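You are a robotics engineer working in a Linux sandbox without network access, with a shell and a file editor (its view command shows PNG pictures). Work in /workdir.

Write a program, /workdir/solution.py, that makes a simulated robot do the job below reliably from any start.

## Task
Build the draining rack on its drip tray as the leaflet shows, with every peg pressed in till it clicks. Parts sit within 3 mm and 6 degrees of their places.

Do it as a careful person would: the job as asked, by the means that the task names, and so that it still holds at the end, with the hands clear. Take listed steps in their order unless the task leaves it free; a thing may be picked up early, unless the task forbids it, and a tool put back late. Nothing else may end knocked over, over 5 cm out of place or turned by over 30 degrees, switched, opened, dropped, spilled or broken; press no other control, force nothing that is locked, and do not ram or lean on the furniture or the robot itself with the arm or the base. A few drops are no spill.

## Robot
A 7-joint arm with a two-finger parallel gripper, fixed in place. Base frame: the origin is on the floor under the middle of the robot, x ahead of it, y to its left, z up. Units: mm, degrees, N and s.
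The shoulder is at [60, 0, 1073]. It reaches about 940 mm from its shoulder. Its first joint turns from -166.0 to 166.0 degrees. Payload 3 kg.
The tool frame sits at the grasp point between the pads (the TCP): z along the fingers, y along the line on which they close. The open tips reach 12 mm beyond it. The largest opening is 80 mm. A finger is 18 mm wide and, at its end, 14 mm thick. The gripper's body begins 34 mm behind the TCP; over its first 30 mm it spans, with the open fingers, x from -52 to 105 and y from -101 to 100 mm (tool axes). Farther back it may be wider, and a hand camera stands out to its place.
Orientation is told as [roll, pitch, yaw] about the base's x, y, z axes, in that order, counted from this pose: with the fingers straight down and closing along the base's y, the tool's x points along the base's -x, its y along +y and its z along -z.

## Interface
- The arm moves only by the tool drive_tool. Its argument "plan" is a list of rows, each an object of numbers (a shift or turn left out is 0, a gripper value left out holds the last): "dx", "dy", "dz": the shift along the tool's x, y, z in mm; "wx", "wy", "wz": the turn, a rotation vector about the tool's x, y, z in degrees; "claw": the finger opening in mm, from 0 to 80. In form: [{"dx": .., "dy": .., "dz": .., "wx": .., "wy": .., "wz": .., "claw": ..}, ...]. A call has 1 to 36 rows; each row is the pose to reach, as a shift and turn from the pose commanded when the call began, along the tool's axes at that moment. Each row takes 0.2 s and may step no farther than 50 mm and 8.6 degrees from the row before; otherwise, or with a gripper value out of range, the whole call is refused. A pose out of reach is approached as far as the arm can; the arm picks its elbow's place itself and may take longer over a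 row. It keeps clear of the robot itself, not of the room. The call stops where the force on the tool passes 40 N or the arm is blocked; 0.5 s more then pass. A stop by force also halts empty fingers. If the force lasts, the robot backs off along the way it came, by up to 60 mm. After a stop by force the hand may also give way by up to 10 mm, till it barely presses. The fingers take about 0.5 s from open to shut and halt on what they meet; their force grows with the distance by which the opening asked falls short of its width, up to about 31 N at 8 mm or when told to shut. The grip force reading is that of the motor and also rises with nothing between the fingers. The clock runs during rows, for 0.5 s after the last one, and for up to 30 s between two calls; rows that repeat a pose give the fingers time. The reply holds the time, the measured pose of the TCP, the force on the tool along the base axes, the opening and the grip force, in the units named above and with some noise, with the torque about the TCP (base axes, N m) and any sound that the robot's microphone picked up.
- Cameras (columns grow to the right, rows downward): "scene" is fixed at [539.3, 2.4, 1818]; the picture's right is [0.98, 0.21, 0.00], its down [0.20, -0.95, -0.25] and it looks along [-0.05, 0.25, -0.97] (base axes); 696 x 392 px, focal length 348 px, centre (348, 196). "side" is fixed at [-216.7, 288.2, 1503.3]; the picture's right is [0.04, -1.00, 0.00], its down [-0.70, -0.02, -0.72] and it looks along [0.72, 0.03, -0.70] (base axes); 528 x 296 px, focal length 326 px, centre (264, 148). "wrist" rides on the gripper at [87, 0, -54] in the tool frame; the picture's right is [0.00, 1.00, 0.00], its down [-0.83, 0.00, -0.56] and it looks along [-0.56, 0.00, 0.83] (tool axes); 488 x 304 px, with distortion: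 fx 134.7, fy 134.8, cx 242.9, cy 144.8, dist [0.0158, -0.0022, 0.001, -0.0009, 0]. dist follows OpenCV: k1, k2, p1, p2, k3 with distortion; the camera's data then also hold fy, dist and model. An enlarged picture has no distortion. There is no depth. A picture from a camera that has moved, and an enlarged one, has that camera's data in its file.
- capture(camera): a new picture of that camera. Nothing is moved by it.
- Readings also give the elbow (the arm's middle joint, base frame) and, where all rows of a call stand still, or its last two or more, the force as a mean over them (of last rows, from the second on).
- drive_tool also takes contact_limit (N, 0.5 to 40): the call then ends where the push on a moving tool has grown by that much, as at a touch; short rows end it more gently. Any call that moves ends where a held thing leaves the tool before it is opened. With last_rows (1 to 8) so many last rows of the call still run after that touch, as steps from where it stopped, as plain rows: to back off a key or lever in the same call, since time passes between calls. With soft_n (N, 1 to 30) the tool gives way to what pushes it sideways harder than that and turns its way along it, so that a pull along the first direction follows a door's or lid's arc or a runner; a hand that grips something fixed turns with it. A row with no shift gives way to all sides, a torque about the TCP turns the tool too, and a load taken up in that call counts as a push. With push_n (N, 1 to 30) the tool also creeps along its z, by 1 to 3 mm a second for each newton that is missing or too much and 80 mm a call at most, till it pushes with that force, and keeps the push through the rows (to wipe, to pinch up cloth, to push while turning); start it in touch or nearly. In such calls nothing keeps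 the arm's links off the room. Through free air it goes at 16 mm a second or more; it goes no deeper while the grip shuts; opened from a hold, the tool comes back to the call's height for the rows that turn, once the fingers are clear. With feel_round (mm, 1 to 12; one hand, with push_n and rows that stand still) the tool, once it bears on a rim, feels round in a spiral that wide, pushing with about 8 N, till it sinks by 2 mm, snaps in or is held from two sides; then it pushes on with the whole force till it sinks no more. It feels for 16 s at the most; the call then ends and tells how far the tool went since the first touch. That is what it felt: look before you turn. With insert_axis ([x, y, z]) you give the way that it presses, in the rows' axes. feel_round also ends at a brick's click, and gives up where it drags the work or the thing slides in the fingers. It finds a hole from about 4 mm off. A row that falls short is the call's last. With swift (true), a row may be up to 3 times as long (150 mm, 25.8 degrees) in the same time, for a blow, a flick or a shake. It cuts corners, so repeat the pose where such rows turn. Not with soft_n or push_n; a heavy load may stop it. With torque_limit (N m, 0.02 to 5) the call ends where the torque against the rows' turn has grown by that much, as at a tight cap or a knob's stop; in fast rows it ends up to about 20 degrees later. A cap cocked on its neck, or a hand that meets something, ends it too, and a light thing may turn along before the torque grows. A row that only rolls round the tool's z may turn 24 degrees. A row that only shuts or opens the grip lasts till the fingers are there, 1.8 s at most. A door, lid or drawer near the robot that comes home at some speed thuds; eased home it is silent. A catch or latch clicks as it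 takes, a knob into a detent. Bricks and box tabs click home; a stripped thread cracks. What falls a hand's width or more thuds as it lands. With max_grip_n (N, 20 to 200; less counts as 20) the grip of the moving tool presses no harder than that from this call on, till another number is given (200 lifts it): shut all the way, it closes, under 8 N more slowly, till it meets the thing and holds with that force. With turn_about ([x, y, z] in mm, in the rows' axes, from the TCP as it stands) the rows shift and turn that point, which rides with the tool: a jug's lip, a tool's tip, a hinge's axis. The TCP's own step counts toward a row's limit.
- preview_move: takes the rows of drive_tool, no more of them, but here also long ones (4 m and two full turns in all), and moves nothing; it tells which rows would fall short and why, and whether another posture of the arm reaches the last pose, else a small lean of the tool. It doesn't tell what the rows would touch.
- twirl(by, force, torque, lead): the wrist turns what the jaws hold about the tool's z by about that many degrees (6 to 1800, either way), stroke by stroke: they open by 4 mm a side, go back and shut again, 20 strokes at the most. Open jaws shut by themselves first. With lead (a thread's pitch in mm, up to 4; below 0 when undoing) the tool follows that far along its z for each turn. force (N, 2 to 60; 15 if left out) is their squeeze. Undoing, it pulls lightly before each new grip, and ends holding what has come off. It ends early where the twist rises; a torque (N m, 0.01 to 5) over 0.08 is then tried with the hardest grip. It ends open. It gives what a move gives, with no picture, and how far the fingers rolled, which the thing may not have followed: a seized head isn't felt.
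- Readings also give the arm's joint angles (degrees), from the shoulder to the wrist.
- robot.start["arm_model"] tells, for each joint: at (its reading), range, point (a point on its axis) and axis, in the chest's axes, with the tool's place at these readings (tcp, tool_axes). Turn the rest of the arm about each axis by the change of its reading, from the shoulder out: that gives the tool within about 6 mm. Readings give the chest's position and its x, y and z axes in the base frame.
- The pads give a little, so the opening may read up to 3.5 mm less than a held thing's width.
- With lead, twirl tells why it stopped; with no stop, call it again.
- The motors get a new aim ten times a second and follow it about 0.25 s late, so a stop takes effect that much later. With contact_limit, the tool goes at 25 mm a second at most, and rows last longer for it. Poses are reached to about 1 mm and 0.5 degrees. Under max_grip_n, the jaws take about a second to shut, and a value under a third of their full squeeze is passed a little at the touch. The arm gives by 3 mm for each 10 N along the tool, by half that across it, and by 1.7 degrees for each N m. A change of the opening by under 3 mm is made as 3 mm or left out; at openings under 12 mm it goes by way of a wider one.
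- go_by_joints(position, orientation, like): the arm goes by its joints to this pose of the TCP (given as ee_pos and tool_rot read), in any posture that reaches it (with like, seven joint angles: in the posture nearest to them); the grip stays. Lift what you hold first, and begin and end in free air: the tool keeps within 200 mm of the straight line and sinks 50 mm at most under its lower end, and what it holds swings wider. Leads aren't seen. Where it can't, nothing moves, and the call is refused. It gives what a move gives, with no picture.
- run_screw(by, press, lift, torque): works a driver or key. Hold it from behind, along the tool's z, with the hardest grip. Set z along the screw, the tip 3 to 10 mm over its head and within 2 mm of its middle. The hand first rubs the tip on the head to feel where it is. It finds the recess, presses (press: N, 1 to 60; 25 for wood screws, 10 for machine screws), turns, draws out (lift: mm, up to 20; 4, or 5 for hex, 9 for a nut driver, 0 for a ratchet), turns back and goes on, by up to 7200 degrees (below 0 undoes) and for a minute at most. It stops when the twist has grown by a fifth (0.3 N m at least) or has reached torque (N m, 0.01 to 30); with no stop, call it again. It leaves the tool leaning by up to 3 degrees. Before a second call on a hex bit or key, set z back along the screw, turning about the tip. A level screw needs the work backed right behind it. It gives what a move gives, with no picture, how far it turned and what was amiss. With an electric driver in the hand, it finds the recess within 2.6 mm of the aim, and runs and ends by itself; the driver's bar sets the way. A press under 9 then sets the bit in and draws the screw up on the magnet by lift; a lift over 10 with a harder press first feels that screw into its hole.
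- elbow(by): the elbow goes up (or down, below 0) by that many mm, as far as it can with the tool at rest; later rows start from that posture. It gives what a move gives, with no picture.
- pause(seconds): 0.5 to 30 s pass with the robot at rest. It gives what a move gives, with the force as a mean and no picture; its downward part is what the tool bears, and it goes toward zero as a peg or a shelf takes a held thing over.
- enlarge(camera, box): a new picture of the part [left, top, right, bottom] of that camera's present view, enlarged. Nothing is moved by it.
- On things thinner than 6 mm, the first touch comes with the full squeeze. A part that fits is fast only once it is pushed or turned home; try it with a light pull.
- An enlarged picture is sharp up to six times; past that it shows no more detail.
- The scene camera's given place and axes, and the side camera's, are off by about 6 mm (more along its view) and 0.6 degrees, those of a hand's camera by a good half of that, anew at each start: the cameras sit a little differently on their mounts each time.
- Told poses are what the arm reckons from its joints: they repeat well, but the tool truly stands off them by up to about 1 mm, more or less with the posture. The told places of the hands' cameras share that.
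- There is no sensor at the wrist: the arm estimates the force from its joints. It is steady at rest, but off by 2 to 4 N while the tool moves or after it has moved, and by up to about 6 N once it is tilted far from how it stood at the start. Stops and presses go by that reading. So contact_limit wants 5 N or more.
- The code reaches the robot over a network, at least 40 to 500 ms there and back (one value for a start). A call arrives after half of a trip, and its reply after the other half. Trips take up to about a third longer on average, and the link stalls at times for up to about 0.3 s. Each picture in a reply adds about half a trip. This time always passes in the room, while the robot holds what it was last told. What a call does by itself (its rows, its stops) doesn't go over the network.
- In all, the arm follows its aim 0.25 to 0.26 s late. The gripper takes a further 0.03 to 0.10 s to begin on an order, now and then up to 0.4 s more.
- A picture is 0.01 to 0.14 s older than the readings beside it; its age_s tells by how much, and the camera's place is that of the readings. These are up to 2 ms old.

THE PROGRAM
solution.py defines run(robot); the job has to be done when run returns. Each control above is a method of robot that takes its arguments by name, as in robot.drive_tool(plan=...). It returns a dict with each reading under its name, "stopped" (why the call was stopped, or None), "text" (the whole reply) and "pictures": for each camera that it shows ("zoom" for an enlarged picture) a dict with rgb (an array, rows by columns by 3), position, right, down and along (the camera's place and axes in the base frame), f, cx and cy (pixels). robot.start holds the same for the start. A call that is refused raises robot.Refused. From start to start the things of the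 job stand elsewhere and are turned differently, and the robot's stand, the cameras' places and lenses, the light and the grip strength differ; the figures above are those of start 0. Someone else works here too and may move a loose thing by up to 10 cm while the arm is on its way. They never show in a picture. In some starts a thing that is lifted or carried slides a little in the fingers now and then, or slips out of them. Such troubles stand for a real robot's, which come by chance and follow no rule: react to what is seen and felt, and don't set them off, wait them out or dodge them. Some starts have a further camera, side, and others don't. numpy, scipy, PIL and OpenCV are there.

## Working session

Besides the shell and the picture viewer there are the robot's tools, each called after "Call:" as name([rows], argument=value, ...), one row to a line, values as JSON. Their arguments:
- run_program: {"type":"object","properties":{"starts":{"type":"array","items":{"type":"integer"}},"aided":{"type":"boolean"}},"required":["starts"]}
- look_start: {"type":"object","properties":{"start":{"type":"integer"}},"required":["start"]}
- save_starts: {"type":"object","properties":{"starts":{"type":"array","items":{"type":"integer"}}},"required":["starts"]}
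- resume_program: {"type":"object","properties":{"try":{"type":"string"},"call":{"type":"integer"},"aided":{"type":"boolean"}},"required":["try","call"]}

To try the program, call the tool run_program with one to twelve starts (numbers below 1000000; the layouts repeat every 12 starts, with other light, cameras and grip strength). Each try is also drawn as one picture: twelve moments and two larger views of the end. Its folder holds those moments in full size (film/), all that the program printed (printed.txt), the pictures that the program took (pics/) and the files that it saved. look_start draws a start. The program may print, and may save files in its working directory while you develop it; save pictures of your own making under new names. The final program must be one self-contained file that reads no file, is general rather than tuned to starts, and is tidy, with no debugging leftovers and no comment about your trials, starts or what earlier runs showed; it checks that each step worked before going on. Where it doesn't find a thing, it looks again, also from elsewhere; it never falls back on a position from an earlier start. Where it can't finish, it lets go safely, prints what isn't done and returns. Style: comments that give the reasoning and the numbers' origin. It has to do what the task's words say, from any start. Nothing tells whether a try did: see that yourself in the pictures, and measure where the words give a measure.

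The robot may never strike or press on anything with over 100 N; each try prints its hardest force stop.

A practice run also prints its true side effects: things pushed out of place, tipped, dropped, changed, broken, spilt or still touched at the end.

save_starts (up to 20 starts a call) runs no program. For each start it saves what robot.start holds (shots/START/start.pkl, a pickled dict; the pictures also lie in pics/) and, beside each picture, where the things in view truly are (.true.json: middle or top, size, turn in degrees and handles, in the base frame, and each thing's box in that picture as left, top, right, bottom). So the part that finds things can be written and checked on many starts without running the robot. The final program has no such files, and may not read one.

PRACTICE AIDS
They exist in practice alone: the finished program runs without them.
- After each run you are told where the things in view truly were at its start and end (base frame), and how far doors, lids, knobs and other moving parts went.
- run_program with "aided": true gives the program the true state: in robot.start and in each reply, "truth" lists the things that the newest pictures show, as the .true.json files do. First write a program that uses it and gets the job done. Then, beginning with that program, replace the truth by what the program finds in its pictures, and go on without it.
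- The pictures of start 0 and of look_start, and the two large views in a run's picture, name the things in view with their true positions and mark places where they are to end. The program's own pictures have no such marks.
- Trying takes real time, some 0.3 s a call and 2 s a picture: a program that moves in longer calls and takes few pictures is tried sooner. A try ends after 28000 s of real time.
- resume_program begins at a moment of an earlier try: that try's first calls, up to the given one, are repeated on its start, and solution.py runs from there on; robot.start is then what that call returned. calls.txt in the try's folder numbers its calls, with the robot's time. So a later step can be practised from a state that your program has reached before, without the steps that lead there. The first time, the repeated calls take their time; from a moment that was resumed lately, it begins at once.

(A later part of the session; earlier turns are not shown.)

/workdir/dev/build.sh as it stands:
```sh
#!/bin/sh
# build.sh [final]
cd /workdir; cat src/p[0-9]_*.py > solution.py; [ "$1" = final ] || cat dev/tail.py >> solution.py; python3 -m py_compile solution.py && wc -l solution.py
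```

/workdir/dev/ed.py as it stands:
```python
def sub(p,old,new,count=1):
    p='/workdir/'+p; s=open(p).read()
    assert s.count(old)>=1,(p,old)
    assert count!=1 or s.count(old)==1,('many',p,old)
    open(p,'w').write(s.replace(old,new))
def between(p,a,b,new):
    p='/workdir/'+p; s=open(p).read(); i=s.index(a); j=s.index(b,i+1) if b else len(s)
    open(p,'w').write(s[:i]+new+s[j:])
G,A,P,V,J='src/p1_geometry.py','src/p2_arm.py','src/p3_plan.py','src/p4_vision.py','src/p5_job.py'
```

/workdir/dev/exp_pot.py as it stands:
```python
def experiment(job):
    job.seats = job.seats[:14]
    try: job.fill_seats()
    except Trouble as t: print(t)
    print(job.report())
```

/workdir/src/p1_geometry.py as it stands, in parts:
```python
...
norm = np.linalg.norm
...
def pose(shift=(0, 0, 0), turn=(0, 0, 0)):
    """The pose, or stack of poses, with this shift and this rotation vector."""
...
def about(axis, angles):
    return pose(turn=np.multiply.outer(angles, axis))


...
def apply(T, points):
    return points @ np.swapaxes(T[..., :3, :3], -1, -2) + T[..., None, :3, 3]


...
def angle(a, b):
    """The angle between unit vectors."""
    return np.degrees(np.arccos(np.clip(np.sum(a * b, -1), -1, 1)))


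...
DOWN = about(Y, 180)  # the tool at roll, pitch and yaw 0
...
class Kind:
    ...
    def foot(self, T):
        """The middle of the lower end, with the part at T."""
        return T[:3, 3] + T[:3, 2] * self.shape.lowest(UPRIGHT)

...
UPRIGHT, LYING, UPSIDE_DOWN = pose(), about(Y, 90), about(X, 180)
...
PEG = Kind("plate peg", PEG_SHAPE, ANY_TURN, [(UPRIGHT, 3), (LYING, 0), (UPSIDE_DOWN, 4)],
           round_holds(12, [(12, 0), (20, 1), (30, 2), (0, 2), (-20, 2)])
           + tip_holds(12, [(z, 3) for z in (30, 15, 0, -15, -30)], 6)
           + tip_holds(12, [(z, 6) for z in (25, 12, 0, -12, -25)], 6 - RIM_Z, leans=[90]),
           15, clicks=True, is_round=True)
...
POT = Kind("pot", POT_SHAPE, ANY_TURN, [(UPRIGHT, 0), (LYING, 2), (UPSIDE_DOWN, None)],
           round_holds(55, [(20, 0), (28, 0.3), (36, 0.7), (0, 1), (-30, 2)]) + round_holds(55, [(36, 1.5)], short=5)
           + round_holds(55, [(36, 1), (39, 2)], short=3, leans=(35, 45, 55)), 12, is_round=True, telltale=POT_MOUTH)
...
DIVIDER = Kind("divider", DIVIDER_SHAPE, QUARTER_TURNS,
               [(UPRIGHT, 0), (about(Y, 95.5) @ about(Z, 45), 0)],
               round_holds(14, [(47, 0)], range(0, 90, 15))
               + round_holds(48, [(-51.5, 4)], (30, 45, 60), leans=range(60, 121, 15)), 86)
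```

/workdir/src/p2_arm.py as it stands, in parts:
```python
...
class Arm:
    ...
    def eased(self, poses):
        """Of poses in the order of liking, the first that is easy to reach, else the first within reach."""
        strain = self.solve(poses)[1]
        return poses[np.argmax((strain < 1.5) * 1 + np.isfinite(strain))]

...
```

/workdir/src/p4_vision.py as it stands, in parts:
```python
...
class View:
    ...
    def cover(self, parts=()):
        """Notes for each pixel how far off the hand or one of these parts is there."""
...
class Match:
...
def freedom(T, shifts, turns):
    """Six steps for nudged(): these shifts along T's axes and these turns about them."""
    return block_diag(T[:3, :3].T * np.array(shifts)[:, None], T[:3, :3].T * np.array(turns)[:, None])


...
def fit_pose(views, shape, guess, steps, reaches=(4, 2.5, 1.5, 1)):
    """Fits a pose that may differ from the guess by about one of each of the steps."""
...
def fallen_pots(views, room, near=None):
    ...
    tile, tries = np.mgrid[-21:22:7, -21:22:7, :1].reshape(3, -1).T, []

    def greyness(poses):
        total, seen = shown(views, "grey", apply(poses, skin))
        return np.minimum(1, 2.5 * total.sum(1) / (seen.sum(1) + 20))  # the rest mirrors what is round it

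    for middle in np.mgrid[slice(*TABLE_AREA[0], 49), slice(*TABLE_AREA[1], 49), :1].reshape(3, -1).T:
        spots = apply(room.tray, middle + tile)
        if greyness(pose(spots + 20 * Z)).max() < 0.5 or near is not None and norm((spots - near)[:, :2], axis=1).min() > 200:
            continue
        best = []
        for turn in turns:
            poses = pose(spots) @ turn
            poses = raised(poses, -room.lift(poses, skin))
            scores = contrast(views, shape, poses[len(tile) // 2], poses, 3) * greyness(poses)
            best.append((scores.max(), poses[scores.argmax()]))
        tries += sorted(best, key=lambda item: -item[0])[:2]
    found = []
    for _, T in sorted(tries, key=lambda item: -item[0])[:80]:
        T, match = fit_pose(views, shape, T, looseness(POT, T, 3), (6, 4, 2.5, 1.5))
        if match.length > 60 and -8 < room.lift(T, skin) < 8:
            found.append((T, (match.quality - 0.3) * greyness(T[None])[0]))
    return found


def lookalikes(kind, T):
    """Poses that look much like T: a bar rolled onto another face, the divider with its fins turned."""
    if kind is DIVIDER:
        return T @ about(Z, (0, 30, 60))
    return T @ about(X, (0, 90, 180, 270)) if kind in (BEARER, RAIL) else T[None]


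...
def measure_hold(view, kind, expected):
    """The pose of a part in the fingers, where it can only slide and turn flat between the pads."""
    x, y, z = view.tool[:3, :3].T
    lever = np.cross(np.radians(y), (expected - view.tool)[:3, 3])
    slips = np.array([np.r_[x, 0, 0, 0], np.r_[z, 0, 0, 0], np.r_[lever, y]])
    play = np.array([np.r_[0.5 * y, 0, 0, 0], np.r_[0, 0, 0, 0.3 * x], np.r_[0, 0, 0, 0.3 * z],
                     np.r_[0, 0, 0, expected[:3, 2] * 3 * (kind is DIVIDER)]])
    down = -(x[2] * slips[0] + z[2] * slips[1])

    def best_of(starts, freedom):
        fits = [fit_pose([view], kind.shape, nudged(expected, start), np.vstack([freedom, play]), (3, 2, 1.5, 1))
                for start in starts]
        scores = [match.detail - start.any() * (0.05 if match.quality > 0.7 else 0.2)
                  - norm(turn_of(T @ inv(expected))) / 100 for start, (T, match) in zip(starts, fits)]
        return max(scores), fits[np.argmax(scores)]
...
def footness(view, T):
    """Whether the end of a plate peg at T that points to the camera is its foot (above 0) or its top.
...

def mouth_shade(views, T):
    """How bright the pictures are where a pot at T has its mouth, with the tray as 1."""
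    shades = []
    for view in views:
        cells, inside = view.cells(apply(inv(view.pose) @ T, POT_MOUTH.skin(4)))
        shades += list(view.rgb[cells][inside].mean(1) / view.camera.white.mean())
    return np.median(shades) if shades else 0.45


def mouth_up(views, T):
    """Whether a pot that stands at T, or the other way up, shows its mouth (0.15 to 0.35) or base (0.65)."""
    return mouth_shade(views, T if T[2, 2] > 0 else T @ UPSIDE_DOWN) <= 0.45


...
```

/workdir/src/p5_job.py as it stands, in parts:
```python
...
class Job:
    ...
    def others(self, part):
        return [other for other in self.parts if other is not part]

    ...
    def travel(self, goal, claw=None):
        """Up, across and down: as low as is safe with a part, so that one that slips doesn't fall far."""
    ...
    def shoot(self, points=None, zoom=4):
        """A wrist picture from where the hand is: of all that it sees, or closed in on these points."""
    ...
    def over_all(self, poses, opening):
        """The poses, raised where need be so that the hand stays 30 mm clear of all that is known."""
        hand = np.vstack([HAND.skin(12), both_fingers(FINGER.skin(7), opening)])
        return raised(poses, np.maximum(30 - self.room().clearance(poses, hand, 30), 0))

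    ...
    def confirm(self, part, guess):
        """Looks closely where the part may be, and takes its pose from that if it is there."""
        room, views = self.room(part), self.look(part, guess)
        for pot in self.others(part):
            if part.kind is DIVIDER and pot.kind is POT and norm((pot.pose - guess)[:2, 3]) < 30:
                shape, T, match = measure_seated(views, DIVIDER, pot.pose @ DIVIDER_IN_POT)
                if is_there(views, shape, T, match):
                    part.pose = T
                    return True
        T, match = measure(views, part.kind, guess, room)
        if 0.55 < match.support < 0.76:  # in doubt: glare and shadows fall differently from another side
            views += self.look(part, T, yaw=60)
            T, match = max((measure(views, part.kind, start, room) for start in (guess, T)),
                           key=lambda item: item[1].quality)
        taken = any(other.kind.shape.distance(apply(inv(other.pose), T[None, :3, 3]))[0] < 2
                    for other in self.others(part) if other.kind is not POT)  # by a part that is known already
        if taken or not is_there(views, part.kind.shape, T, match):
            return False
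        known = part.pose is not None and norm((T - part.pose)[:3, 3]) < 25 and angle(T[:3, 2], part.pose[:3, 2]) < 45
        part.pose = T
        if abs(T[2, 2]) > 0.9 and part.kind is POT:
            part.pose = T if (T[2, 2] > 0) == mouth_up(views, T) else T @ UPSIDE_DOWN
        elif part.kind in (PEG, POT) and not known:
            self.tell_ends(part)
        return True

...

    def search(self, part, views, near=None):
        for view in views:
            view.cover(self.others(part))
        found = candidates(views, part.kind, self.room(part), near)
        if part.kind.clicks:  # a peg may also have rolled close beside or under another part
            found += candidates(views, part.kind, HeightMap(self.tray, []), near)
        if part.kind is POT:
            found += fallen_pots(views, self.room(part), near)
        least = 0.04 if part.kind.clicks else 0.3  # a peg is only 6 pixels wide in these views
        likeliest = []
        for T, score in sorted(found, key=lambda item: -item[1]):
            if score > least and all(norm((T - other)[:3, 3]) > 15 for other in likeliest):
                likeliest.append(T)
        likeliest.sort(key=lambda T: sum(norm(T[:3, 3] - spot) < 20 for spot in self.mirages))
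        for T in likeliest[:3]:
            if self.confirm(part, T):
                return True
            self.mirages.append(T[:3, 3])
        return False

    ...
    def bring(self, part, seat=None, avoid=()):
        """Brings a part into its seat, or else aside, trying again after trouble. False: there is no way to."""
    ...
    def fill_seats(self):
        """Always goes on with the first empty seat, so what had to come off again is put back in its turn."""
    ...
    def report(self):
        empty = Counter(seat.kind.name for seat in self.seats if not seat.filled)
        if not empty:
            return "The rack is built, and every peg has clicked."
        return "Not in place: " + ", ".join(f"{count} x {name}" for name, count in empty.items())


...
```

```bash
cd /workdir/dev; python3 - <<'E'
from ed import *
sub(J,'''        if part.kind is POT:
            found += fallen_pots''','''        if part.kind is POT and all(score < 0.6 for _, score in found):  # an open mouth scores more
            found += fallen_pots''')
sub(V,'''        if greyness(pose(spots + 20 * Z)).max() < 0.5 or near is not None and norm((spots - near)[:, :2], axis=1).min() > 200:
            continue
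''','''        far = near is not None and norm((spots - near)[:, :2], axis=1).min() > 200
        if far or greyness(pose(spots + 20 * Z)).max() < 0.5:
            continue
''')
sub(V,'''    """Poses that look much like T: a bar rolled onto another face, the divider with its fins turned."""
    if kind is DIVIDER:
        return T @ about(Z, (0, 30, 60))
''','''    """Poses that look much like T: a bar rolled over, the divider's fins turned, a lying pot end for end."""
    if kind is DIVIDER:
        return T @ about(Z, (0, 30, 60))
    if kind is POT and abs(T[2, 2]) < 0.9:
        return T @ about(X, (0, 180))
''')
sub(V,'''(match.quality - 0.3) * greyness''','''(match.quality - 0.25) * greyness''')
E
python3 res.py 031_start7203 exp_pot.py 405 "{'pot':1,'most':1,'rows':14,'seed':3}"
```

```text
(no output)
```

Call:
resume_program(try="031_start7203", call=405, aided=true)

```text
start 7203: the program ran to its end; ended at 763 s after 84 calls; force stops 0; side effects: none; picture: runs/036_start7203/film.png
truly, at the start (base frame, mm): short bearer middle [396.0, 566.0, 758.0], turned 45.0 degrees; short bearer middle [357.0, 605.0, 758.0], turned 45.0 degrees; peg rail middle [322.0, 702.0, 758.0], turned 30.0 degrees; peg rail middle [358.0, 450.0, 758.0], turned 133.0 degrees; cutlery pot middle [568.0, 213.0, 790.0], turned -14.0 degrees; cutlery divider middle [783.0, 176.0, 799.0], turned -87.0 degrees; plate peg middle [643.0, 191.0, 785.0], turned -45.0 degrees; plate peg middle [682.0, 230.0, 785.0], turned -45.0 degrees; plate peg middle [721.0, 269.0, 785.0], turned -45.0 degrees; plate peg middle [760.0, 308.0, 785.0], turned -45.0 degrees; plate peg middle [679.0, 156.0, 785.0], turned -45.0 degrees; plate peg middle [718.0, 194.0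, 785.0], turned -45.0 degrees; plate peg middle [757.0, 233.0, 785.0], turned -45.0 degrees; plate peg middle [796.0, 272.0, 785.0], turned -45.0 degrees; tall glass peg middle [799.0, 346.0, 810.0], turned -45.0 degrees; tall glass peg middle [834.0, 311.0, 810.0], turned -45.0 degrees
truly, at the end (base frame, mm): short bearer middle [470.0, 542.0, 765.0], turned 45.0 degrees; short bearer middle [600.0, 412.0, 765.0], turned 45.0 degrees; peg rail middle [505.0, 447.0, 777.0], turned 135.0 degrees; peg rail middle [565.0, 507.0, 777.0], turned 135.0 degrees; cutlery pot middle [688.0, 386.0, 797.0], turned -36.0 degrees; cutlery divider middle [687.0, 385.0, 810.0], turned -46.0 degrees; plate peg middle [520.0, 552.0, 815.0], turned -2.0 degrees; plate peg middle [580.0, 493.0, 815.0], turned 56.0 degrees; plate peg middle [460.0, 492.0, 815.0], turned 7.0 degrees; plate peg middle [520.0, 433.0, 815.0], turned 35.0 degrees; plate peg middle [550.0, 522.0, 815.0], turned 30.0 degrees; plate peg middle [609.0, 463.0, 815.0], turned -62.0 degrees; plate peg middle [490.0, 462.0, 815.0], turned 56.0 degrees; plate peg middle [549.0, 403.0, 815.0], turned -21.0 degrees; tall glass peg middle [799.0, 347.0, 810.0], turned -45.0 degrees; tall glass peg middle [834.0, 311.0, 810.0], turned -45.0 degrees
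pot: it slipped out of the fingers
The rack is built, and every peg has clicked.
```

```bash
cd /workdir; grep -E "BRING|DROP|TROUBLE|END|see |PLAN|cands|hold" runs/036_start7203/log.txt | cut -c1-190 | head -24; cd dev;  python3 res.py 031_start7203 exp_pot.py 405 "{'pot':1,'divider':1,'most':2,'rows':14,'seed':5}"
```

```text
  0   635 BRING pot seat 12
  6   644   see pot True [ 211.8 -162.4   38. ] up[0.0, -0.0, 1.0] s0.82 d0.84 n988 c0.76 ERR[-0.6  0.1  0.1] tilt 0/0 v001_pot
  7   644 PLAN pot lean 0>0 grip [ 0.  0. 20.] open 79 FINAL [173.  45.  45.] up[0.0, 0.0, 1.0]
 19   659 DROP pot 0.0
 19   665 TROUBLE ('it slipped out of the fingers',) [172.1  47.1 115.8] up[-0.01, 0.01, -1.0] [31.4, 47.1, 0.5, 78.1, -0.3, 54.2, 17.1] ['0.81']
 32   683   see pot True [169.4  46.3  50.6] up[0.43, -0.08, 0.9] s0.79 d0.80 n1753 c0.78 ERR[-0.3 -0.9 -0.3] tilt 26/25 v003_pot
 33   683 PLAN pot lean 16>10 grip [-0. -0. 20.] open 79 FINAL [173.  45.  45.] up[0.0, 0.0, 1.0]
 44   705   hold d [-0.   0.1 -0.8] [ 0.4 -0.1 -0.1] s0.73 d0.72 fits1 n 238 w 54.8 ERR[-0.9  0.7 -0.3] tilt 0/2 EXP[-0.7  0.6 -1.1] tilt 0/2 v004_hold
 57   723   see pot True [173.3  44.9  45. ] up[0.0, 0.0, 1.0] s0.85 d0.86 n990 c0.72 ERR[-0.6  0.4  0.2] tilt 0/0 v006_pot
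 57   723 BRING divider seat 13
 61   728   see divider True [389.7 -35.1  47.2] up[-0.0, 0.01, 1.0] s0.94 d0.94 n376 c0.87 ERR[0.1 0.4 0.3] tilt 1/0 yaw -41.8/-42 v007_divider
 62   728 PLAN divider lean 1>0 grip [-0. -0. 47.] open 38 FINAL [173.3  44.9  58. ] up[0.0, 0.0, 1.0]
 73   746   hold d [-0.8  0.4  0. ] [-0.1 -0.3 -1.5] s0.96 d0.97 fits1 n 142 w 12.8 ERR[0.7 0.9 0.7] tilt 0/0 yaw 1.2/0 EXP[0.4 0.1 0.7] tilt 0/0 yaw -0.3/0 v008_hold
 82   762   see divider True [172.7  43.7  58. ] up[-0.0, -0.0, 1.0] s0.92 d0.93 n358 c0.75 ERR[-0.8  0.9  0.2] tilt 0/0 yaw -1.6/-1 v009_divider
 82   762 END real 73 s, cpu 6 s
```

Call:
resume_program(try="031_start7203", call=405, aided=true)

```text
start 7203: the program ran to its end; ended at 1028 s after 239 calls; force stops 0; side effects: none; picture: runs/037_start7203/film.png
truly, at the start (base frame, mm): short bearer middle [396.0, 566.0, 758.0], turned 45.0 degrees; short bearer middle [357.0, 605.0, 758.0], turned 45.0 degrees; peg rail middle [322.0, 702.0, 758.0], turned 30.0 degrees; peg rail middle [358.0, 450.0, 758.0], turned 133.0 degrees; cutlery pot middle [568.0, 213.0, 790.0], turned -14.0 degrees; cutlery divider middle [783.0, 176.0, 799.0], turned -87.0 degrees; plate peg middle [643.0, 191.0, 785.0], turned -45.0 degrees; plate peg middle [682.0, 230.0, 785.0], turned -45.0 degrees; plate peg middle [721.0, 269.0, 785.0], turned -45.0 degrees; plate peg middle [760.0, 308.0, 785.0], turned -45.0 degrees; plate peg middle [679.0, 156.0, 785.0], turned -45.0 degrees; plate peg middle [718.0, 194.0, 785.0], turned -45.0 degrees; plate peg middle [757.0, 233.0, 785.0], turned -45.0 degrees; plate peg middle [796.0, 272.0, 785.0], turned -45.0 degrees; tall glass peg middle [799.0, 346.0,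 810.0], turned -45.0 degrees; tall glass peg middle [834.0, 311.0, 810.0], turned -45.0 degrees
truly, at the end (base frame, mm): short bearer middle [469.0, 542.0, 765.0], turned 45.0 degrees; short bearer middle [600.0, 412.0, 765.0], turned 45.0 degrees; peg rail middle [505.0, 447.0, 777.0], turned 135.0 degrees; peg rail middle [565.0, 507.0, 777.0], turned 135.0 degrees; cutlery pot middle [687.0, 386.0, 797.0], turned -30.0 degrees; cutlery divider middle [686.0, 386.0, 810.0], turned 132.0 degrees; plate peg middle [520.0, 552.0, 815.0], turned -2.0 degrees; plate peg middle [580.0, 493.0, 815.0], turned 56.0 degrees; plate peg middle [460.0, 492.0, 815.0], turned 7.0 degrees; plate peg middle [520.0, 433.0, 815.0], turned 35.0 degrees; plate peg middle [550.0, 522.0, 815.0], turned 30.0 degrees; plate peg middle [609.0, 463.0, 815.0], turned -62.0 degrees; plate peg middle [490.0, 462.0, 815.0], turned 56.0 degrees; plate peg middle [549.0, 403.0, 815.0], turned -21.0 degrees; tall glass peg middle [799.0, 347.0, 810.0], turned -45.0 degrees; tall glass peg middle [276.0, 539.0, 810.0], turned 24.0 degrees
pot: it slipped out of the fingers
pot: it slipped out of the fingers
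divider: it slipped out of the fingers
divider: it slipped out of the fingers
The rack is built, and every peg has clicked.
```

```bash
cd /workdir; grep -E "BRING|DROP|TROUBLE|END|see |PLAN|OBST|hold" runs/037_start7203/log.txt | cut -c1-180 | head -60
```

```text
  0   635 BRING pot seat 12
  6   644   see pot True [ 211.8 -162.2   38. ] up[0.0, -0.0, 1.0] s0.86 d0.87 n982 c0.75 ERR[-0.5  0.2  0.1] tilt 0/0 v001_pot
  7   644 PLAN pot lean 0>0 grip [ 0.  0. 20.] open 79 FINAL [173.  45.  45.] up[0.0, 0.0, 1.0]
 18   658 DROP pot 0.0
 18   663 TROUBLE ('it slipped out of the fingers',) [ 212.2 -162.1   98.3] up[-0.0, -0.0, -1.0] [23.2, 20.7, -0.4, 127.3, -0.1, 31.9, -0.1] ['0.81']
 23   668   see pot True [ 211.4 -162.5   38. ] up[0.0, -0.0, 1.0] s0.84 d0.85 n988 c0.74 ERR[0.  0.2 0.1] tilt 0/0 v002_pot
 24   668 PLAN pot lean 0>0 grip [ 0.  0. 20.] open 79 FINAL [173.  45.  45.] up[0.0, 0.0, 1.0]
 35   682 DROP pot 0.0
 35   687 TROUBLE ('it slipped out of the fingers',) [ 211.3 -162.7   98.8] up[-0.0, 0.0, -1.0] [24.1, 20.6, -1.3, 127.4, 1.0, 32.0, -0.7] ['0.82']
 40   693   see pot True [ 210.7 -162.9   38. ] up[-0.0, -0.0, 1.0] s0.86 d0.87 n988 c0.74 ERR[-0.7  0.4  0.1] tilt 0/0 v003_pot
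 41   693 PLAN pot lean 0>0 grip [-0. -0. 28.] open 79 FINAL [173.  45.  45.] up[0.0, 0.0, 1.0]
 52   712   hold d [16.5  0.4 19.5] [-0.1 23.4  0. ] s0.73 d0.75 fits21 n 180 w 53.9 ERR[ 2.9 -0.1 -3.2] tilt 23/28 EXP[18.8  3.7 16.4] tilt 0/28 v004_hold
 67   746   hold d [ 2.2  0.3 -9.8] [-0.  11.8 -0. ] s0.82 d0.83 fits21 n 181 w 53.6 ERR[-0.5  0.2  5.4] tilt 12/8 EXP[ 5.4  1.3 -2.8] tilt 0/8 v005_hold
 83   782   hold d [ 1.3 -0.   3. ] [ 0.1 -0.5 -0.1] s0.74 d0.81 fits1 n 203 w 53.6 ERR[1.3 0.5 0.7] tilt 0/1 EXP[0.7 0.3 3.9] tilt 0/1 v006_hold
 97   801   see pot True [172.4  44.8  45. ] up[0.0, 0.0, 1.0] s0.85 d0.87 n995 c0.73 ERR[-0.2 -0.1  0.2] tilt 0/0 v008_pot
 97   801 BRING divider seat 13
101   806   see divider True [389.4 -35.5  47. ] up[-0.0, -0.0, 1.0] s0.86 d0.88 n377 c0.87 ERR[-0.4  0.3  0.1] tilt 0/0 yaw -41.8/-42 v009_divider
102   806 PLAN divider lean 0>0 grip [-0. -0. 47.] open 38 FINAL [172.4  44.8  58. ] up[0.0, 0.0, 1.0]
114   820 DROP divider 0.0
114   826 TROUBLE ('it slipped out of the fingers',) [172.6  45.5 217.5] up[-0.0, -0.0, -1.0] [29.8, 39.9, 2.7, 74.8, -2.1, 65.3, -11.9] ['0.86']
125   838   see pot True [172.8  45.3  45. ] up[-0.0, 0.0, 1.0] s0.87 d0.88 n525 c0.69 ERR[ 0.4 -0.   0.1] tilt 0/0 v011_pot
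129   843   see divider False [172.3  45.1  58. ] up[-0.0, 0.0, 1.0] s0.51 d0.51 n259 c0.28 ERR[-21.1  97.2  33.1] tilt 0/88 yaw -1.7/-10 v012_divider
129   843   see divider False [169.4  46.8 138.9] up[0.06, -0.05, 1.0] s0.44 d0.43 n354 c0.14 ERR[-21.9 100.4 114. ] tilt 5/88 yaw -2.5/-10 v013_divider
138   855   see divider True [256.5  -8.   25.9] up[-0.7, 0.71, 0.04] s0.93 d0.90 n506 c0.84 ERR[ 0.5 -0.   1. ] tilt 88/88 yaw -10.2/-10 v014_divider
139   855 PLAN none
139   855 PLAN divider lean 48>40 grip [ 0. -0. 47.] open 38 FINAL [172.8  45.3  58. ] up[0.0, 0.0, 1.0]
139   855 PLAN divider lean 48>40 grip [ 0. -0. 47.] open 38 FINAL [172.8  45.3  58. ] up[0.0, 0.0, 1.0]
139   855 PLAN divider lean 48>40 grip [ 0. -0. 47.] open 38 FINAL [172.8  45.3  58. ] up[0.0, 0.0, 1.0]
139   855 PLAN divider lean 48>40 grip [ 0. -0. 47.] open 38 FINAL [172.8  45.3  58. ] up[0.0, 0.0, 1.0]
139   855 PLAN divider lean 48>40 grip [ 0. -0. 47.] open 38 FINAL [172.8  45.3  58. ] up[0.0, 0.0, 1.0]
139   855 PLAN divider lean 38>50 grip [-0. -0. 47.] open 38 VIA [-225. -140.   47.] up[0.0, 0.0, 1.0]
139   855 PLAN divider lean 38>50 grip [-0. -0. 47.] open 38 VIA [-225. -140.   47.] up[0.0, 0.0, 1.0]
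139   855 PLAN none
139   855 OBSTACLES [('tall peg', '[330.  95.  58.] up[0.')]
139   855 BRING tall peg aside
143   868   see tall peg True [329.9  95.7  58. ] up[0.0, 0.0, 1.0] s0.87 d0.84 n316 c0.68 ERR[-0.2 -0.1  0.1] tilt 0/0 v015_tallpeg
144   868 PLAN tall peg lean 20>20 grip [-0.  0. 52.] open 41 VIA [-225. -140.   58.] up[0.0, 0.0, 1.0]
157   894   hold d [-0.3  0.1  1.1] [-0.  -0.4  0. ] s0.95 d0.92 fits1 n 145 w 15.9 ERR[-0.   0.3 -0.8] tilt 0/0 EXP[-0.1 -0.4  0.1] tilt 0/0 v016_hold
161   902 BRING divider seat 13
166   909   see divider True [256.3  -8.1  25.8] up[-0.7, 0.71, 0.04] s0.95 d0.93 n542 c0.86 ERR[0.3 0.1 0.9] tilt 88/88 yaw -10.2/-10 v017_divider
167   909 PLAN divider lean 38>50 grip [-0.  0. 47.] open 38 VIA [ 405. -140.   47.] up[0.0, 0.0, 1.0]
179   928 DROP divider 0.0
179   933 TROUBLE ('it slipped out of the fingers',) [318.1 -32.8 127.8] up[0.5, 0.25, -0.83] [10.4, 47.2, 1.0, 77.5, 35.1, 68.4, 32.6] ['0.85']
184   940   see divider False [261.9 -12.6  33.3] up[-0.9, 0.42, -0.13] s0.52 d0.54 n479 c0.55 ERR[-4.9 -4.1  7.4] tilt 98/88 yaw 7.3/-18 v018_divider
192   951   see divider True [262.3  -6.2  26.3] up[-0.7, 0.71, 0.05] s0.92 d0.91 n558 c0.82 ERR[-0.1  0.2  0.4] tilt 87/88 yaw -19.1/-18 v019_divider
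193   951 PLAN divider lean 47>40 grip [-0. -0. 47.] open 38 VIA [ 405. -140.   47.] up[0.0, 0.0, 1.0]
206   978   hold d [-1.1  0.6 -0.1] [ 0.5 -0.5  0.7] s0.92 d0.91 fits1 n 190 w 12.8 ERR[0.6 0.5 0.5] tilt 1/1 yaw 43.6/-45 EXP[ 0.4 -0.4 -0.3] tilt 0/1 yaw 44.5/-45 v020_hold
215   992   see divider True [ 405.2 -140.8   47.2] up[0.01, -0.0, 1.0] s0.96 d0.96 n374 c0.87 ERR[ 0.9 -0.1  0.3] tilt 0/0 yaw -43.9/-44 v021_divider
216   992 PLAN divider lean 0>0 grip [-0. -0. 47.] open 38 FINAL [172.8  45.3  58. ] up[0.0, 0.0, 1.0]
227  1010   hold d [-0.9  0.7  0. ] [-0.1 -0.4 -2.4] s0.96 d0.96 fits1 n 140 w 13.0 ERR[0.6 0.7 0.9] tilt 1/0 yaw 1.8/-1 EXP[ 0.5 -0.4  0.9] tilt 0/0 yaw -0.6/-1 v022_hold
237  1027   see divider True [172.3  44.1  58. ] up[-0.0, -0.0, 1.0] s0.92 d0.93 n360 c0.75 ERR[0.2 0.5 0.1] tilt 0/0 yaw -3.0/-3 v023_divider
237  1027 END real 265 s, cpu 25 s
```

```bash
cd /workdir/dev; sed -n 75,272p ../src/p3_plan.py
```

```text
    Costs are rough grades: 0 is ideal, and putting a part down once more costs REGRIP.
    """

    REGRIP = 5
    RELEASE = 10     # the fingers open by this much to let go
    MOST_LEAN = 78   # of the tool from straight down; beyond that the wrist comes too near the bench
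    PRESS_LEAN = 45  # at more of a lean a peg is only stood in its hole, and then gripped anew from above

    def __init__(self, arm, room):
        self.arm, self.room = arm, room

    def rate(self, tools, openings, margin=2):
        """The cost of having the tool at each of these poses, with the fingers at these openings."""
        room = self.room
        fingers = both_fingers(FINGER.skin(7), openings)
        cost = np.where(room.clearance(tools, fingers, margin) > 0.5, 0.0, np.inf)
        ok = np.isfinite(cost)
        cost[ok] += np.where(room.clearance(tools[ok], HAND.skin(12), 6) > 2, 0, np.inf)
        ok = np.isfinite(cost)
        if not ok.any():
            return cost
        tools = tools[ok]
        _, strain, links = self.arm.solve(tools)
        reached = np.isfinite(strain)
        if reached.any():  # the hand also has to get away again: back along itself, then up
            away = raised(tools[reached] @ pose(-30 * Z), 100)
            strain[reached] = np.maximum(strain[reached], self.arm.solve(away)[1])
        strain[room.clearance(pose(), links, 60) < 75] = np.inf
        tight = (0.5 * (room.clearance(tools, fingers[ok], margin + 4) < 2.5)
                 + 1.5 * (room.clearance(tools, HAND.skin(12), 12) < 6))
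        lean = angle(tools[:, :3, 2], -Z)
        cost[ok] = strain + tight + (lean / 30) ** 2 + 2 * (lean > 65)
        return cost

    def allows(self, tool, opening):
        """Whether the hand fits in at this pose at all; plans keep it a few mm farther off things."""
        return self.room.clearance(tool, np.vstack([HAND.skin(6), both_fingers(FINGER.skin(3), opening)]), 0) > 0

    def grade(self, kind, places, spare, misfit=3, aside=0):
        """For the part at each place and each hold: the best symmetry's cost, its index and the tool's pose.

        The fingers always close along a level line; the pads turn a part that is askew by up to misfit.
        """
        grips, widths, _ = kind.grips
        tools = places[:, None, None] @ grips @ pose(aside * Y)
        closing = tools[..., :3, 1]
        askew = np.degrees(np.arcsin(np.clip(abs(closing[..., 2]), 0, 1)))
        usable = (askew < misfit) & (angle(tools[..., :3, 2], -Z) < self.MOST_LEAN)
        level = closing[usable] * (1, 1, 0)
        turns = swing(closing[usable], level / norm(level, axis=1, keepdims=True))
        tools[usable] = nudged(tools[usable], np.c_[np.zeros_like(turns), turns])
        openings = np.broadcast_to(np.minimum(widths + spare, 80)[:, None], usable.shape)
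        cost = np.full(usable.shape, np.inf)
        for chunk in np.array_split(np.argwhere(usable), usable.sum() // 2000 + 1):
            at = tuple(chunk.T)
            cost[at] = self.rate(tools[at], openings[at]) + askew[at] / 15
        # Of equal ways, take the one with the camera on the robot's side: the wrist turns least.
        outward = tools[..., :3, 3] - self.arm.shoulder
        cost += 0.1 * (1 + np.sum(tools[..., :2, 0] * outward[..., :2], -1) / norm(outward[..., :2], axis=-1))
        best = cost.argmin(2)
        return cost.min(2), best, np.take_along_axis(tools, best[..., None, None, None], 2)[:, :, 0]

    def stopovers(self, kind, near, avoid=()):
        """Poses in which the part could be put down on a free, flat piece of the board, and their costs."""
        room = self.room
        (u0, u1), (v0, v1) = BOARD_AREA
        spots = np.array([(u, v, BOARD_Z) for u in range(u0, u1, 15) for v in range(v0, v1, 15)], float)
        reach = norm(apply(room.tray, spots)[:, :2] - self.arm.shoulder[:2], axis=1)
        crowded = sum(np.clip(room.top(spots, margin) - RIM_Z, 0, 60) / 60 for margin in (40, 70, 110))
        cost = crowded + abs(reach - 580) / 150 + norm(apply(room.tray, spots) - near, axis=1) / 500
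        for point in avoid:
            cost += np.maximum(0, 250 - norm(apply(room.tray, spots) - point, axis=1)) / 20
        places, costs = [], []
        for rest, rest_cost in kind.rests:
            if rest_cost is None:
                continue
            for yaw in (0,) if kind.is_round and rest[2, 2] > 0.9 else range(0, 360, 45):
                turned = about(Z, yaw) @ rest
                skin = apply(turned, kind.shape.skin(8))
                feet = spots[:, None] + skin[skin[:, 2] < skin[:, 2].min() + 25]
                flat = (room.top(feet, 24).max(1) <= BOARD_Z) & (room.top(feet, -10).min(1) >= BOARD_Z)
                if flat.any():
                    best = np.where(flat, cost, np.inf).argmin()
                    places.append(room.tray @ pose(spots[best] - kind.shape.lowest(turned) * Z) @ turned)
                    costs.append(self.REGRIP + rest_cost + cost[best] / 2)
        return np.array(places), np.array(costs)

    def parking(self, part, in_hand, width):
        """Where a part can be put down as it is held now."""
        stops, costs = self.stopovers(part.kind, part.pose[:3, 3])
        if len(stops):
            places = (stops[:, None] @ part.kind.symmetries).reshape(-1, 4, 4)
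            tools = places @ inv(in_hand)
            costs = np.repeat(costs, len(part.kind.symmetries))
            costs[(abs(tools[:, 2, 1]) > 0.1) | (angle(tools[:, :3, 2], -Z) > self.MOST_LEAN + 5)] = np.inf
            ok = np.isfinite(costs)
            costs[ok] += self.rate(tools[ok], np.full(ok.sum(), min(80, width + 24)))
            if np.isfinite(costs.min()):
                return places[costs.argmin()]
        raise Trouble("there is no place to put it down")

    def run_up(self, tool, opening):
        """From where the tool comes to this pose, as a shift: back along itself if that is free, else up."""
        back = -30 * tool[:3, 2]
        poses = pose(np.outer((0.33, 0.67, 1), back)) @ tool
        free = (self.room.clearance(poses, HAND.skin(12), 6).min() > 2
                and self.room.clearance(poses, both_fingers(FINGER.skin(7), opening), 2).min() > 0.5)
        return back if free else 30 * Z

    def rests_on_tips(self, tools, openings):
        return self.room.lift(tools, both_fingers(FINGER_TIP, openings)) < 1.5

    def picks(self, kind, T):
        """For each hold of a part at T: the cost of taking it so, the tool's pose and the fingers' opening."""
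        if kind.is_round:  # count its turns from a level line: across the arm's reach, or across itself
            level = np.cross(Z, T[:3, 3] - self.arm.shoulder if abs(T[2, 2]) > 0.995 else T[:3, 2])
            level = np.cross(np.cross(T[:3, 2], level), T[:3, 2])
            level /= norm(level)
            T = frame([np.cross(level, T[:3, 2]), level, T[:3, 2]], T[:3, 3])
        grips, widths, _ = kind.grips
        # Open wide where there is room, as that forgives an error in the part's place. Where there is
        # little, a lying peg may be taken off centre: it rolls to the middle as the fingers close.
        ways = [(24, 0, 0), (10, 0, 0.7)] + [(8, 4, 2), (8, -4, 2)] * int(kind.clicks and abs(T[2, 2]) < 0.2)
        options = []
        for spare, aside, penalty in ways:
            (cost,), _, (tools,) = self.grade(kind, T[None], spare, 25, aside)
            openings = np.minimum(widths + spare, 80)
            cost[kind.on_rim(grips[:, 0]) & ~self.rests_on_tips(tools, openings)] = np.inf
            options.append((cost + penalty, tools, openings))
        costs, tools, openings = (np.array(column) for column in zip(*options))
        best = costs.argmin(0), np.arange(len(widths))
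        return costs[best], tools[best], openings[best]

    def plan(self, part, seat, avoid=(), failures=0):
        """The next handling of a part, or None. With no seat it is put aside, away from the points to avoid.

        From the second failure on the holds are shuffled, ever more, to get another one.
        """
        kind = part.kind
        grips, widths, hold_cost = kind.grips
        hold_cost = hold_cost + np.random.default_rng(failures).uniform(0, 2 * max(0, failures - 1), len(hold_cost))
        pick_cost, picks, openings = self.picks(kind, part.pose)
        if np.isinf(pick_cost.min()):
            return None
        places, symmetry = pose()[None], np.zeros((1, len(widths)), int)
        direct = np.full(symmetry.shape, np.inf)
        if seat is not None:
            places = seat[None]
            direct, symmetry, tools = self.grade(kind, places, self.RELEASE)
            lean = angle(tools[..., :3, 2], -Z)
            direct += np.where(kind.clicks & (lean > self.PRESS_LEAN), self.REGRIP - 1,
                               2 * (lean / 30) ** 2 + hold_cost)  # seating wants a straight, firm hold
        onward = direct  # for each place and hold: the cost from putting the part down there to the end
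        if np.min(pick_cost + hold_cost + direct) > self.REGRIP + 2:
            stops, stop_costs = self.stopovers(kind, part.pose[:3, 3], avoid)
            if len(stops):
                stop_cost, stop_symmetry, _ = self.grade(kind, stops, 24)
                for _ in range(3):  # a bar on its side may need three: into the open, on end, upright
                    remaining = 0 if seat is None else (stop_cost + hold_cost + onward.min(0)).min(1)
                    onward = np.vstack([direct, stop_cost + (stop_costs + remaining)[:, None]])
                places, symmetry = np.vstack([places, stops]), np.vstack([symmetry, stop_symmetry])
        total = pick_cost + hold_cost + onward
        if np.isinf(total.min()):
            return None
        place, hold = np.unravel_index(total.argmin(), total.shape)
        return Plan(pick=picks[hold], opening=openings[hold], width=widths[hold],
                    in_hand=inv(grips[hold, symmetry[place, hold]]), target=places[place], final=place == 0)

    def shove(self, part):
        """For a peg that lies along a wall: a start for the shut fingers behind its end, and the shift that
        pushes it lengthwise to where it can be taken. None if there is no such stroke."""
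        kind, T, room = part.kind, part.pose, self.room
        if not kind.clicks or abs(T[2, 2]) > 0.1:
            return None
        half, axis = -kind.shape.lowest(UPRIGHT), T[:3, 2] * (1, 1, 0) / norm(T[:2, 2])
        for wall in room.tray[:3, :2].T:  # all walls here run along or across the tray
            if abs(wall @ axis) > np.cos(np.radians(8)):
                axis = wall
        core = np.outer(np.linspace(-half, half, 40), Z)
        strokes = []
        for way in (axis, -axis):
            for length in range(15, 300, 15):
                moved = pose(length * way) @ T
                if not 3 < room.lift(moved, core) < 10:  # it would run into something, or off an edge
                    break
                if np.isfinite(self.picks(kind, moved)[0].min()):
                    # The shut tips are 28 long along the way; they start 4 behind it and 4 over the bench.
                    behind = frame([np.cross(way, Z), way, Z], T[:3, 3] - (half + 18) * way + 10 * Z)
                    starts = (behind @ pose(np.outer(np.arange(-6, 7), X))[:, None] @ HALF_TURNS @ DOWN)
                    starts, shift = starts.reshape(-1, 4, 4), (length + 10) * way
                    costs = np.max([self.rate(pose(share * shift) @ starts, np.zeros(len(starts)), margin=0)
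                                    for share in np.linspace(0, 1, length // 15 + 2)], axis=0)
                    costs += norm((starts - behind)[:, :3, 3], axis=1) / 20 + length / 100
                    costs += room.clearance(starts, both_fingers(FINGER.skin(7), 0), 2) < 0.5
                    strokes.append((costs.min(), starts[costs.argmin()], shift))
                    break
        cost, *stroke = min(strokes, key=lambda item: item[0], default=(np.inf,))
        return stroke if np.isfinite(cost) else None
```

```bash
cd /workdir/dev; python3 - <<'E'
from ed import *
sub(V,"np.r_[0, 0, 0, expected[:3, 2] * 3 * (kind is DIVIDER)]","np.r_[0, 0, 0, expected[:3, 2] * (kind is DIVIDER)]")
E
cat > exp_lay.py <<'E'
def experiment(job):
    job.seats = job.seats[:14]
    pot = [p for p in job.parts if p.kind is POT][0]
    rests = POT.rests
    POT.rests = [(LYING, 0)]
    job.bring(pot)
    POT.rests = rests
    pot.pose = pose(pot.pose[:3, 3] + (30, 20, 15))
    tg, n = job.target, [0]
    def target(seat):
        if seat.kind is DIVIDER and job.load and not n[0]:
            n[0] = 1; return tg(seat) @ about(Z, 25)
        return tg(seat)
    job.target = target
    try: job.fill_seats()
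    except Trouble as t: print(t)
    print(job.report())
E
python3 res.py 031_start7203 exp_lay.py 405
```

```text
(no output)
```

Call:
resume_program(try="031_start7203", call=405, aided=true)

```text
start 7203: the program ran to its end; ended at 865 s after 141 calls; force stops 0; side effects: none; picture: runs/038_start7203/film.png
truly, at the start (base frame, mm): short bearer middle [396.0, 566.0, 758.0], turned 45.0 degrees; short bearer middle [357.0, 605.0, 758.0], turned 45.0 degrees; peg rail middle [322.0, 702.0, 758.0], turned 30.0 degrees; peg rail middle [358.0, 450.0, 758.0], turned 133.0 degrees; cutlery pot middle [568.0, 213.0, 790.0], turned -14.0 degrees; cutlery divider middle [783.0, 176.0, 799.0], turned -87.0 degrees; plate peg middle [643.0, 191.0, 785.0], turned -45.0 degrees; plate peg middle [682.0, 230.0, 785.0], turned -45.0 degrees; plate peg middle [721.0, 269.0, 785.0], turned -45.0 degrees; plate peg middle [760.0, 308.0, 785.0], turned -45.0 degrees; plate peg middle [679.0, 156.0, 785.0], turned -45.0 degrees; plate peg middle [718.0, 194.0, 785.0], turned -45.0 degrees; plate peg middle [757.0, 233.0, 785.0], turned -45.0 degrees; plate peg middle [796.0, 272.0, 785.0], turned -45.0 degrees; tall glass peg middle [799.0, 346.0, 810.0], turned -45.0 degrees; tall glass peg middle [834.0, 311.0, 810.0], turned -45.0 degrees
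truly, at the end (base frame, mm): short bearer middle [470.0, 542.0, 765.0], turned 45.0 degrees; short bearer middle [600.0, 412.0, 765.0], turned 45.0 degrees; peg rail middle [505.0, 447.0, 777.0], turned 135.0 degrees; peg rail middle [565.0, 507.0, 777.0], turned 135.0 degrees; cutlery pot middle [688.0, 386.0, 797.0], turned -8.0 degrees; cutlery divider middle [687.0, 386.0, 810.0], turned -46.0 degrees; plate peg middle [520.0, 552.0, 815.0], turned -2.0 degrees; plate peg middle [580.0, 493.0, 815.0], turned 56.0 degrees; plate peg middle [460.0, 492.0, 815.0], turned 7.0 degrees; plate peg middle [520.0, 433.0, 815.0], turned 35.0 degrees; plate peg middle [550.0, 522.0, 815.0], turned 30.0 degrees; plate peg middle [609.0, 463.0, 815.0], turned -62.0 degrees; plate peg middle [490.0, 462.0, 815.0], turned 56.0 degrees; plate peg middle [549.0, 403.0, 815.0], turned -21.0 degrees; tall glass peg middle [799.0, 347.0, 810.0], turned -45.0 degrees; tall glass peg middle [834.0, 311.0, 810.0], turned -45.0 degrees
divider: it is not seen in its place
The rack is built, and every peg has clicked.
```

```bash
cd /workdir; grep -E "BRING|DROP|TROUBLE|END|see |PLAN|OBST|hold" runs/038_start7203/log.txt | cut -c1-180 | head -60
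```

```text
  0   635 BRING pot aside
  6   644   see pot True [ 212.1 -162.8   38.5] up[-0.0, -0.02, 1.0] s0.84 d0.81 n985 c0.68 ERR[-0.7 -0.4  0.7] tilt 1/0 v001_pot
  7   644 PLAN pot lean 49>40 grip [ 0.  0. 28.] open 79 VIA [-225.  -140.    20.5] up[-1.0, 0.0, 0.0]
 19   670   hold d [-0.2  0.5 -0.2] [-0. -0.  0.] s0.73 d0.73 fits1 n 223 w 53.9 ERR[-1.1  0.4  0.5] tilt 90/89 EXP[-0.5  0.5  0.5] tilt 90/89 v002_hold
 23   677 BRING pot seat 12
 30   690   see pot False [-216.6 -105.2   38. ] up[0.0, 0.0, 1.0] s0.36 d0.35 n1004 c0.14 ERR[29.3 18.5 18.2] tilt 0/90 v003_pot
 38   703   see pot True [-225.3 -139.3   20.5] up[-1.0, -0.0, 0.0] s0.93 d0.92 n433 c0.59 ERR[-1.   0.7  0.6] tilt 90/90 v004_pot
 41   708   END? pot 0.32 v005_end
 45   715   END? pot 0.18 v006_end
 46   715 PLAN pot lean 50>40 grip [-0.  0. 28.] open 79 FINAL [173.  45.  45.] up[0.0, 0.0, 1.0]
 60   744   hold d [0.9 0.6 2. ] [-0.1 -0.2  0.1] s0.82 d0.81 fits1 n 196 w 53.9 ERR[-0.2  0.5  0.4] tilt 0/1 EXP[ 0.  -0.3  2.5] tilt 0/1 v007_hold
 69   759   see pot True [173.1  45.   45. ] up[0.0, 0.0, 1.0] s0.84 d0.85 n990 c0.72 ERR[-0.6  0.5  0.2] tilt 0/0 v008_pot
 69   759 BRING divider seat 13
 73   764   see divider True [389.5 -35.4  47. ] up[-0.0, 0.0, 1.0] s0.87 d0.88 n380 c0.87 ERR[-0.3  0.3  0.1] tilt 0/0 yaw -41.8/-42 v009_divider
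 74   764 PLAN divider lean 0>0 grip [-0. -0. 47.] open 38 FINAL [173.1  45.   58. ] up[0.0, 0.0, 1.0]
 85   782   hold d [-1.4  0.5 -0.1] [-0.1 -0.9 -0.1] s0.87 d0.86 fits1 n 138 w 13.0 ERR[0.  0.5 0.1] tilt 1/1 yaw 24.6/25 EXP[-0.  -1.  -0.1] tilt 0/1 yaw 24.5/25 v010_hold
 94   798   see divider True [173.6  44.6  58. ] up[-0.0, -0.0, 1.0] s0.91 d0.91 n358 c0.74 ERR[-0.5  0.9  0.2] tilt 0/0 yaw 24.5/25 v011_divider
 98   804   see divider True [173.4  44.6  58. ] up[-0.0, -0.0, 1.0] s0.93 d0.95 n364 c0.75 ERR[-0.7  1.1  0.2] tilt 0/0 yaw 24.4/25 v012_divider
102   812   see divider True [173.5  44.   58. ] up[-0.0, 0.0, 1.0] s0.88 d0.90 n361 c0.76 ERR[-1.   0.6  0.2] tilt 0/0 yaw 24.4/25 v013_divider
102   812 TROUBLE ('it is not seen in its place',) [120.1  57.8 213.6] up[0.0, 0.0, -1.0] [37.6, 40.6, -2.4, 74.3, 1.8, 65.1, 63.3] ['0.88']
110   822   see pot True [173.1  45.1  45. ] up[0.0, 0.0, 1.0] s0.85 d0.86 n975 c0.60 ERR[-0.6  0.6  0.2] tilt 0/0 v015_pot
114   828   see divider True [173.7  44.7  58. ] up[0.0, 0.0, 1.0] s0.89 d0.89 n357 c0.74 ERR[-0.4  0.9  0.2] tilt 0/0 yaw 24.5/25 v016_divider
115   828 PLAN divider lean 0>0 grip [-0. -0. 47.] open 38 FINAL [173.1  45.1  58. ] up[0.0, 0.0, 1.0]
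126   844   hold d [-0.5 -0.3  0.1] [ 0.  -0.3 -1.2] s0.89 d0.84 fits1 n 152 w 13.0 ERR[ 1.1 -0.2 -0.2] tilt 0/1 yaw 1.2/0 EXP[ 0.6 -0.1 -0.1] tilt 0/1 yaw 0.0/0 v017_hold
139   865   see divider True [172.6  44.6  58. ] up[-0.0, -0.0, 1.0] s0.90 d0.92 n356 c0.75 ERR[-0.3  0.6  0.2] tilt 0/0 yaw -1.3/-1 v019_divider
139   865 END real 128 s, cpu 12 s
```

```bash
cd /workdir/dev; python3 - <<'E'
from ed import *
between(J,'''        known = part.pose is not None and norm''','''    def search(self''','''        before, part.pose = part.pose, T
        known = before is not None and norm((T - before)[:3, 3]) < 25 and angle(T[:3, 2], before[:3, 2]) < 45
        if abs(T[2, 2]) > 0.9 and part.kind is POT:
            part.pose = T if (T[2, 2] > 0) == mouth_up(views, T) else T @ UPSIDE_DOWN
        elif part.kind in (PEG, POT) and not known and not self.tell_ends(part):
            part.pose = before
            return False
        return True

    def tell_ends(self, part):
        """Looks at both ends of a peg or pot that has fallen, from 45 degrees above, to see which is its foot.

        Gives False for what seemed to be a pot but has no dark mouth.
        """
        part.strayed, T = True, part.pose
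        if abs(T[2, 2]) > 0.9:  # a peg that still stands is taken to be the right way up
            part.pose = T @ UPSIDE_DOWN if T[2, 2] < 0 else T
            return True
        bearing, scores = self.arm.bearing(T[:3, 3]), []
        yaw = (np.degrees(np.arctan2(T[1, 2], T[0, 2])) - bearing) % 180 - 90  # the hand's length along the part
        detours = pose(np.outer(self.DETOURS, about(Z, bearing)[:3, 0]))
        for end in (T @ UPSIDE_DOWN, T):
            above = pose(T[:3, 3] + 140 * end[:3, 2] * (1, 1, 0) + 55 * Z, (bearing + yaw) * Z) @ pose(60 * X) @ DOWN
            self.travel(self.arm.eased(self.over_all(detours @ above, 80)), 80)
            corners = part.kind.shape.pieces[0]
            view = self.shoot(apply(end, corners[corners[:, 2] > 0]), zoom=6)
            view.cover(self.others(part))
            seen, _ = fit_pose([view], part.kind.shape, end, freedom(end, (0.7, 0.7, 0.7), (0.5, 0.5, 0)), (2, 1))
            scores.append(footness(view, seen) if part.kind is PEG else mouth_shade([view], seen))
        if scores[1] > scores[0]:
            part.pose = T @ UPSIDE_DOWN
        return part.kind is PEG or min(scores) <= MOUTH_SHADE

''')
sub(V,'''def mouth_shade(views, T):''','''MOUTH_SHADE = 0.45  # the pot's mouth shows 0.15 to 0.35 of the tray's brightness, its upturned base 0.65


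def mouth_shade(views, T):''')
sub(V,"if shades else 0.45","if shades else MOUTH_SHADE")
sub(V,'''shows its mouth (0.15 to 0.35) or base (0.65)."""''','''shows its mouth."""''')
sub(V,"T @ UPSIDE_DOWN) <= 0.45","T @ UPSIDE_DOWN) <= MOUTH_SHADE")
E
./build.sh
```

```text
2224 solution.py
```

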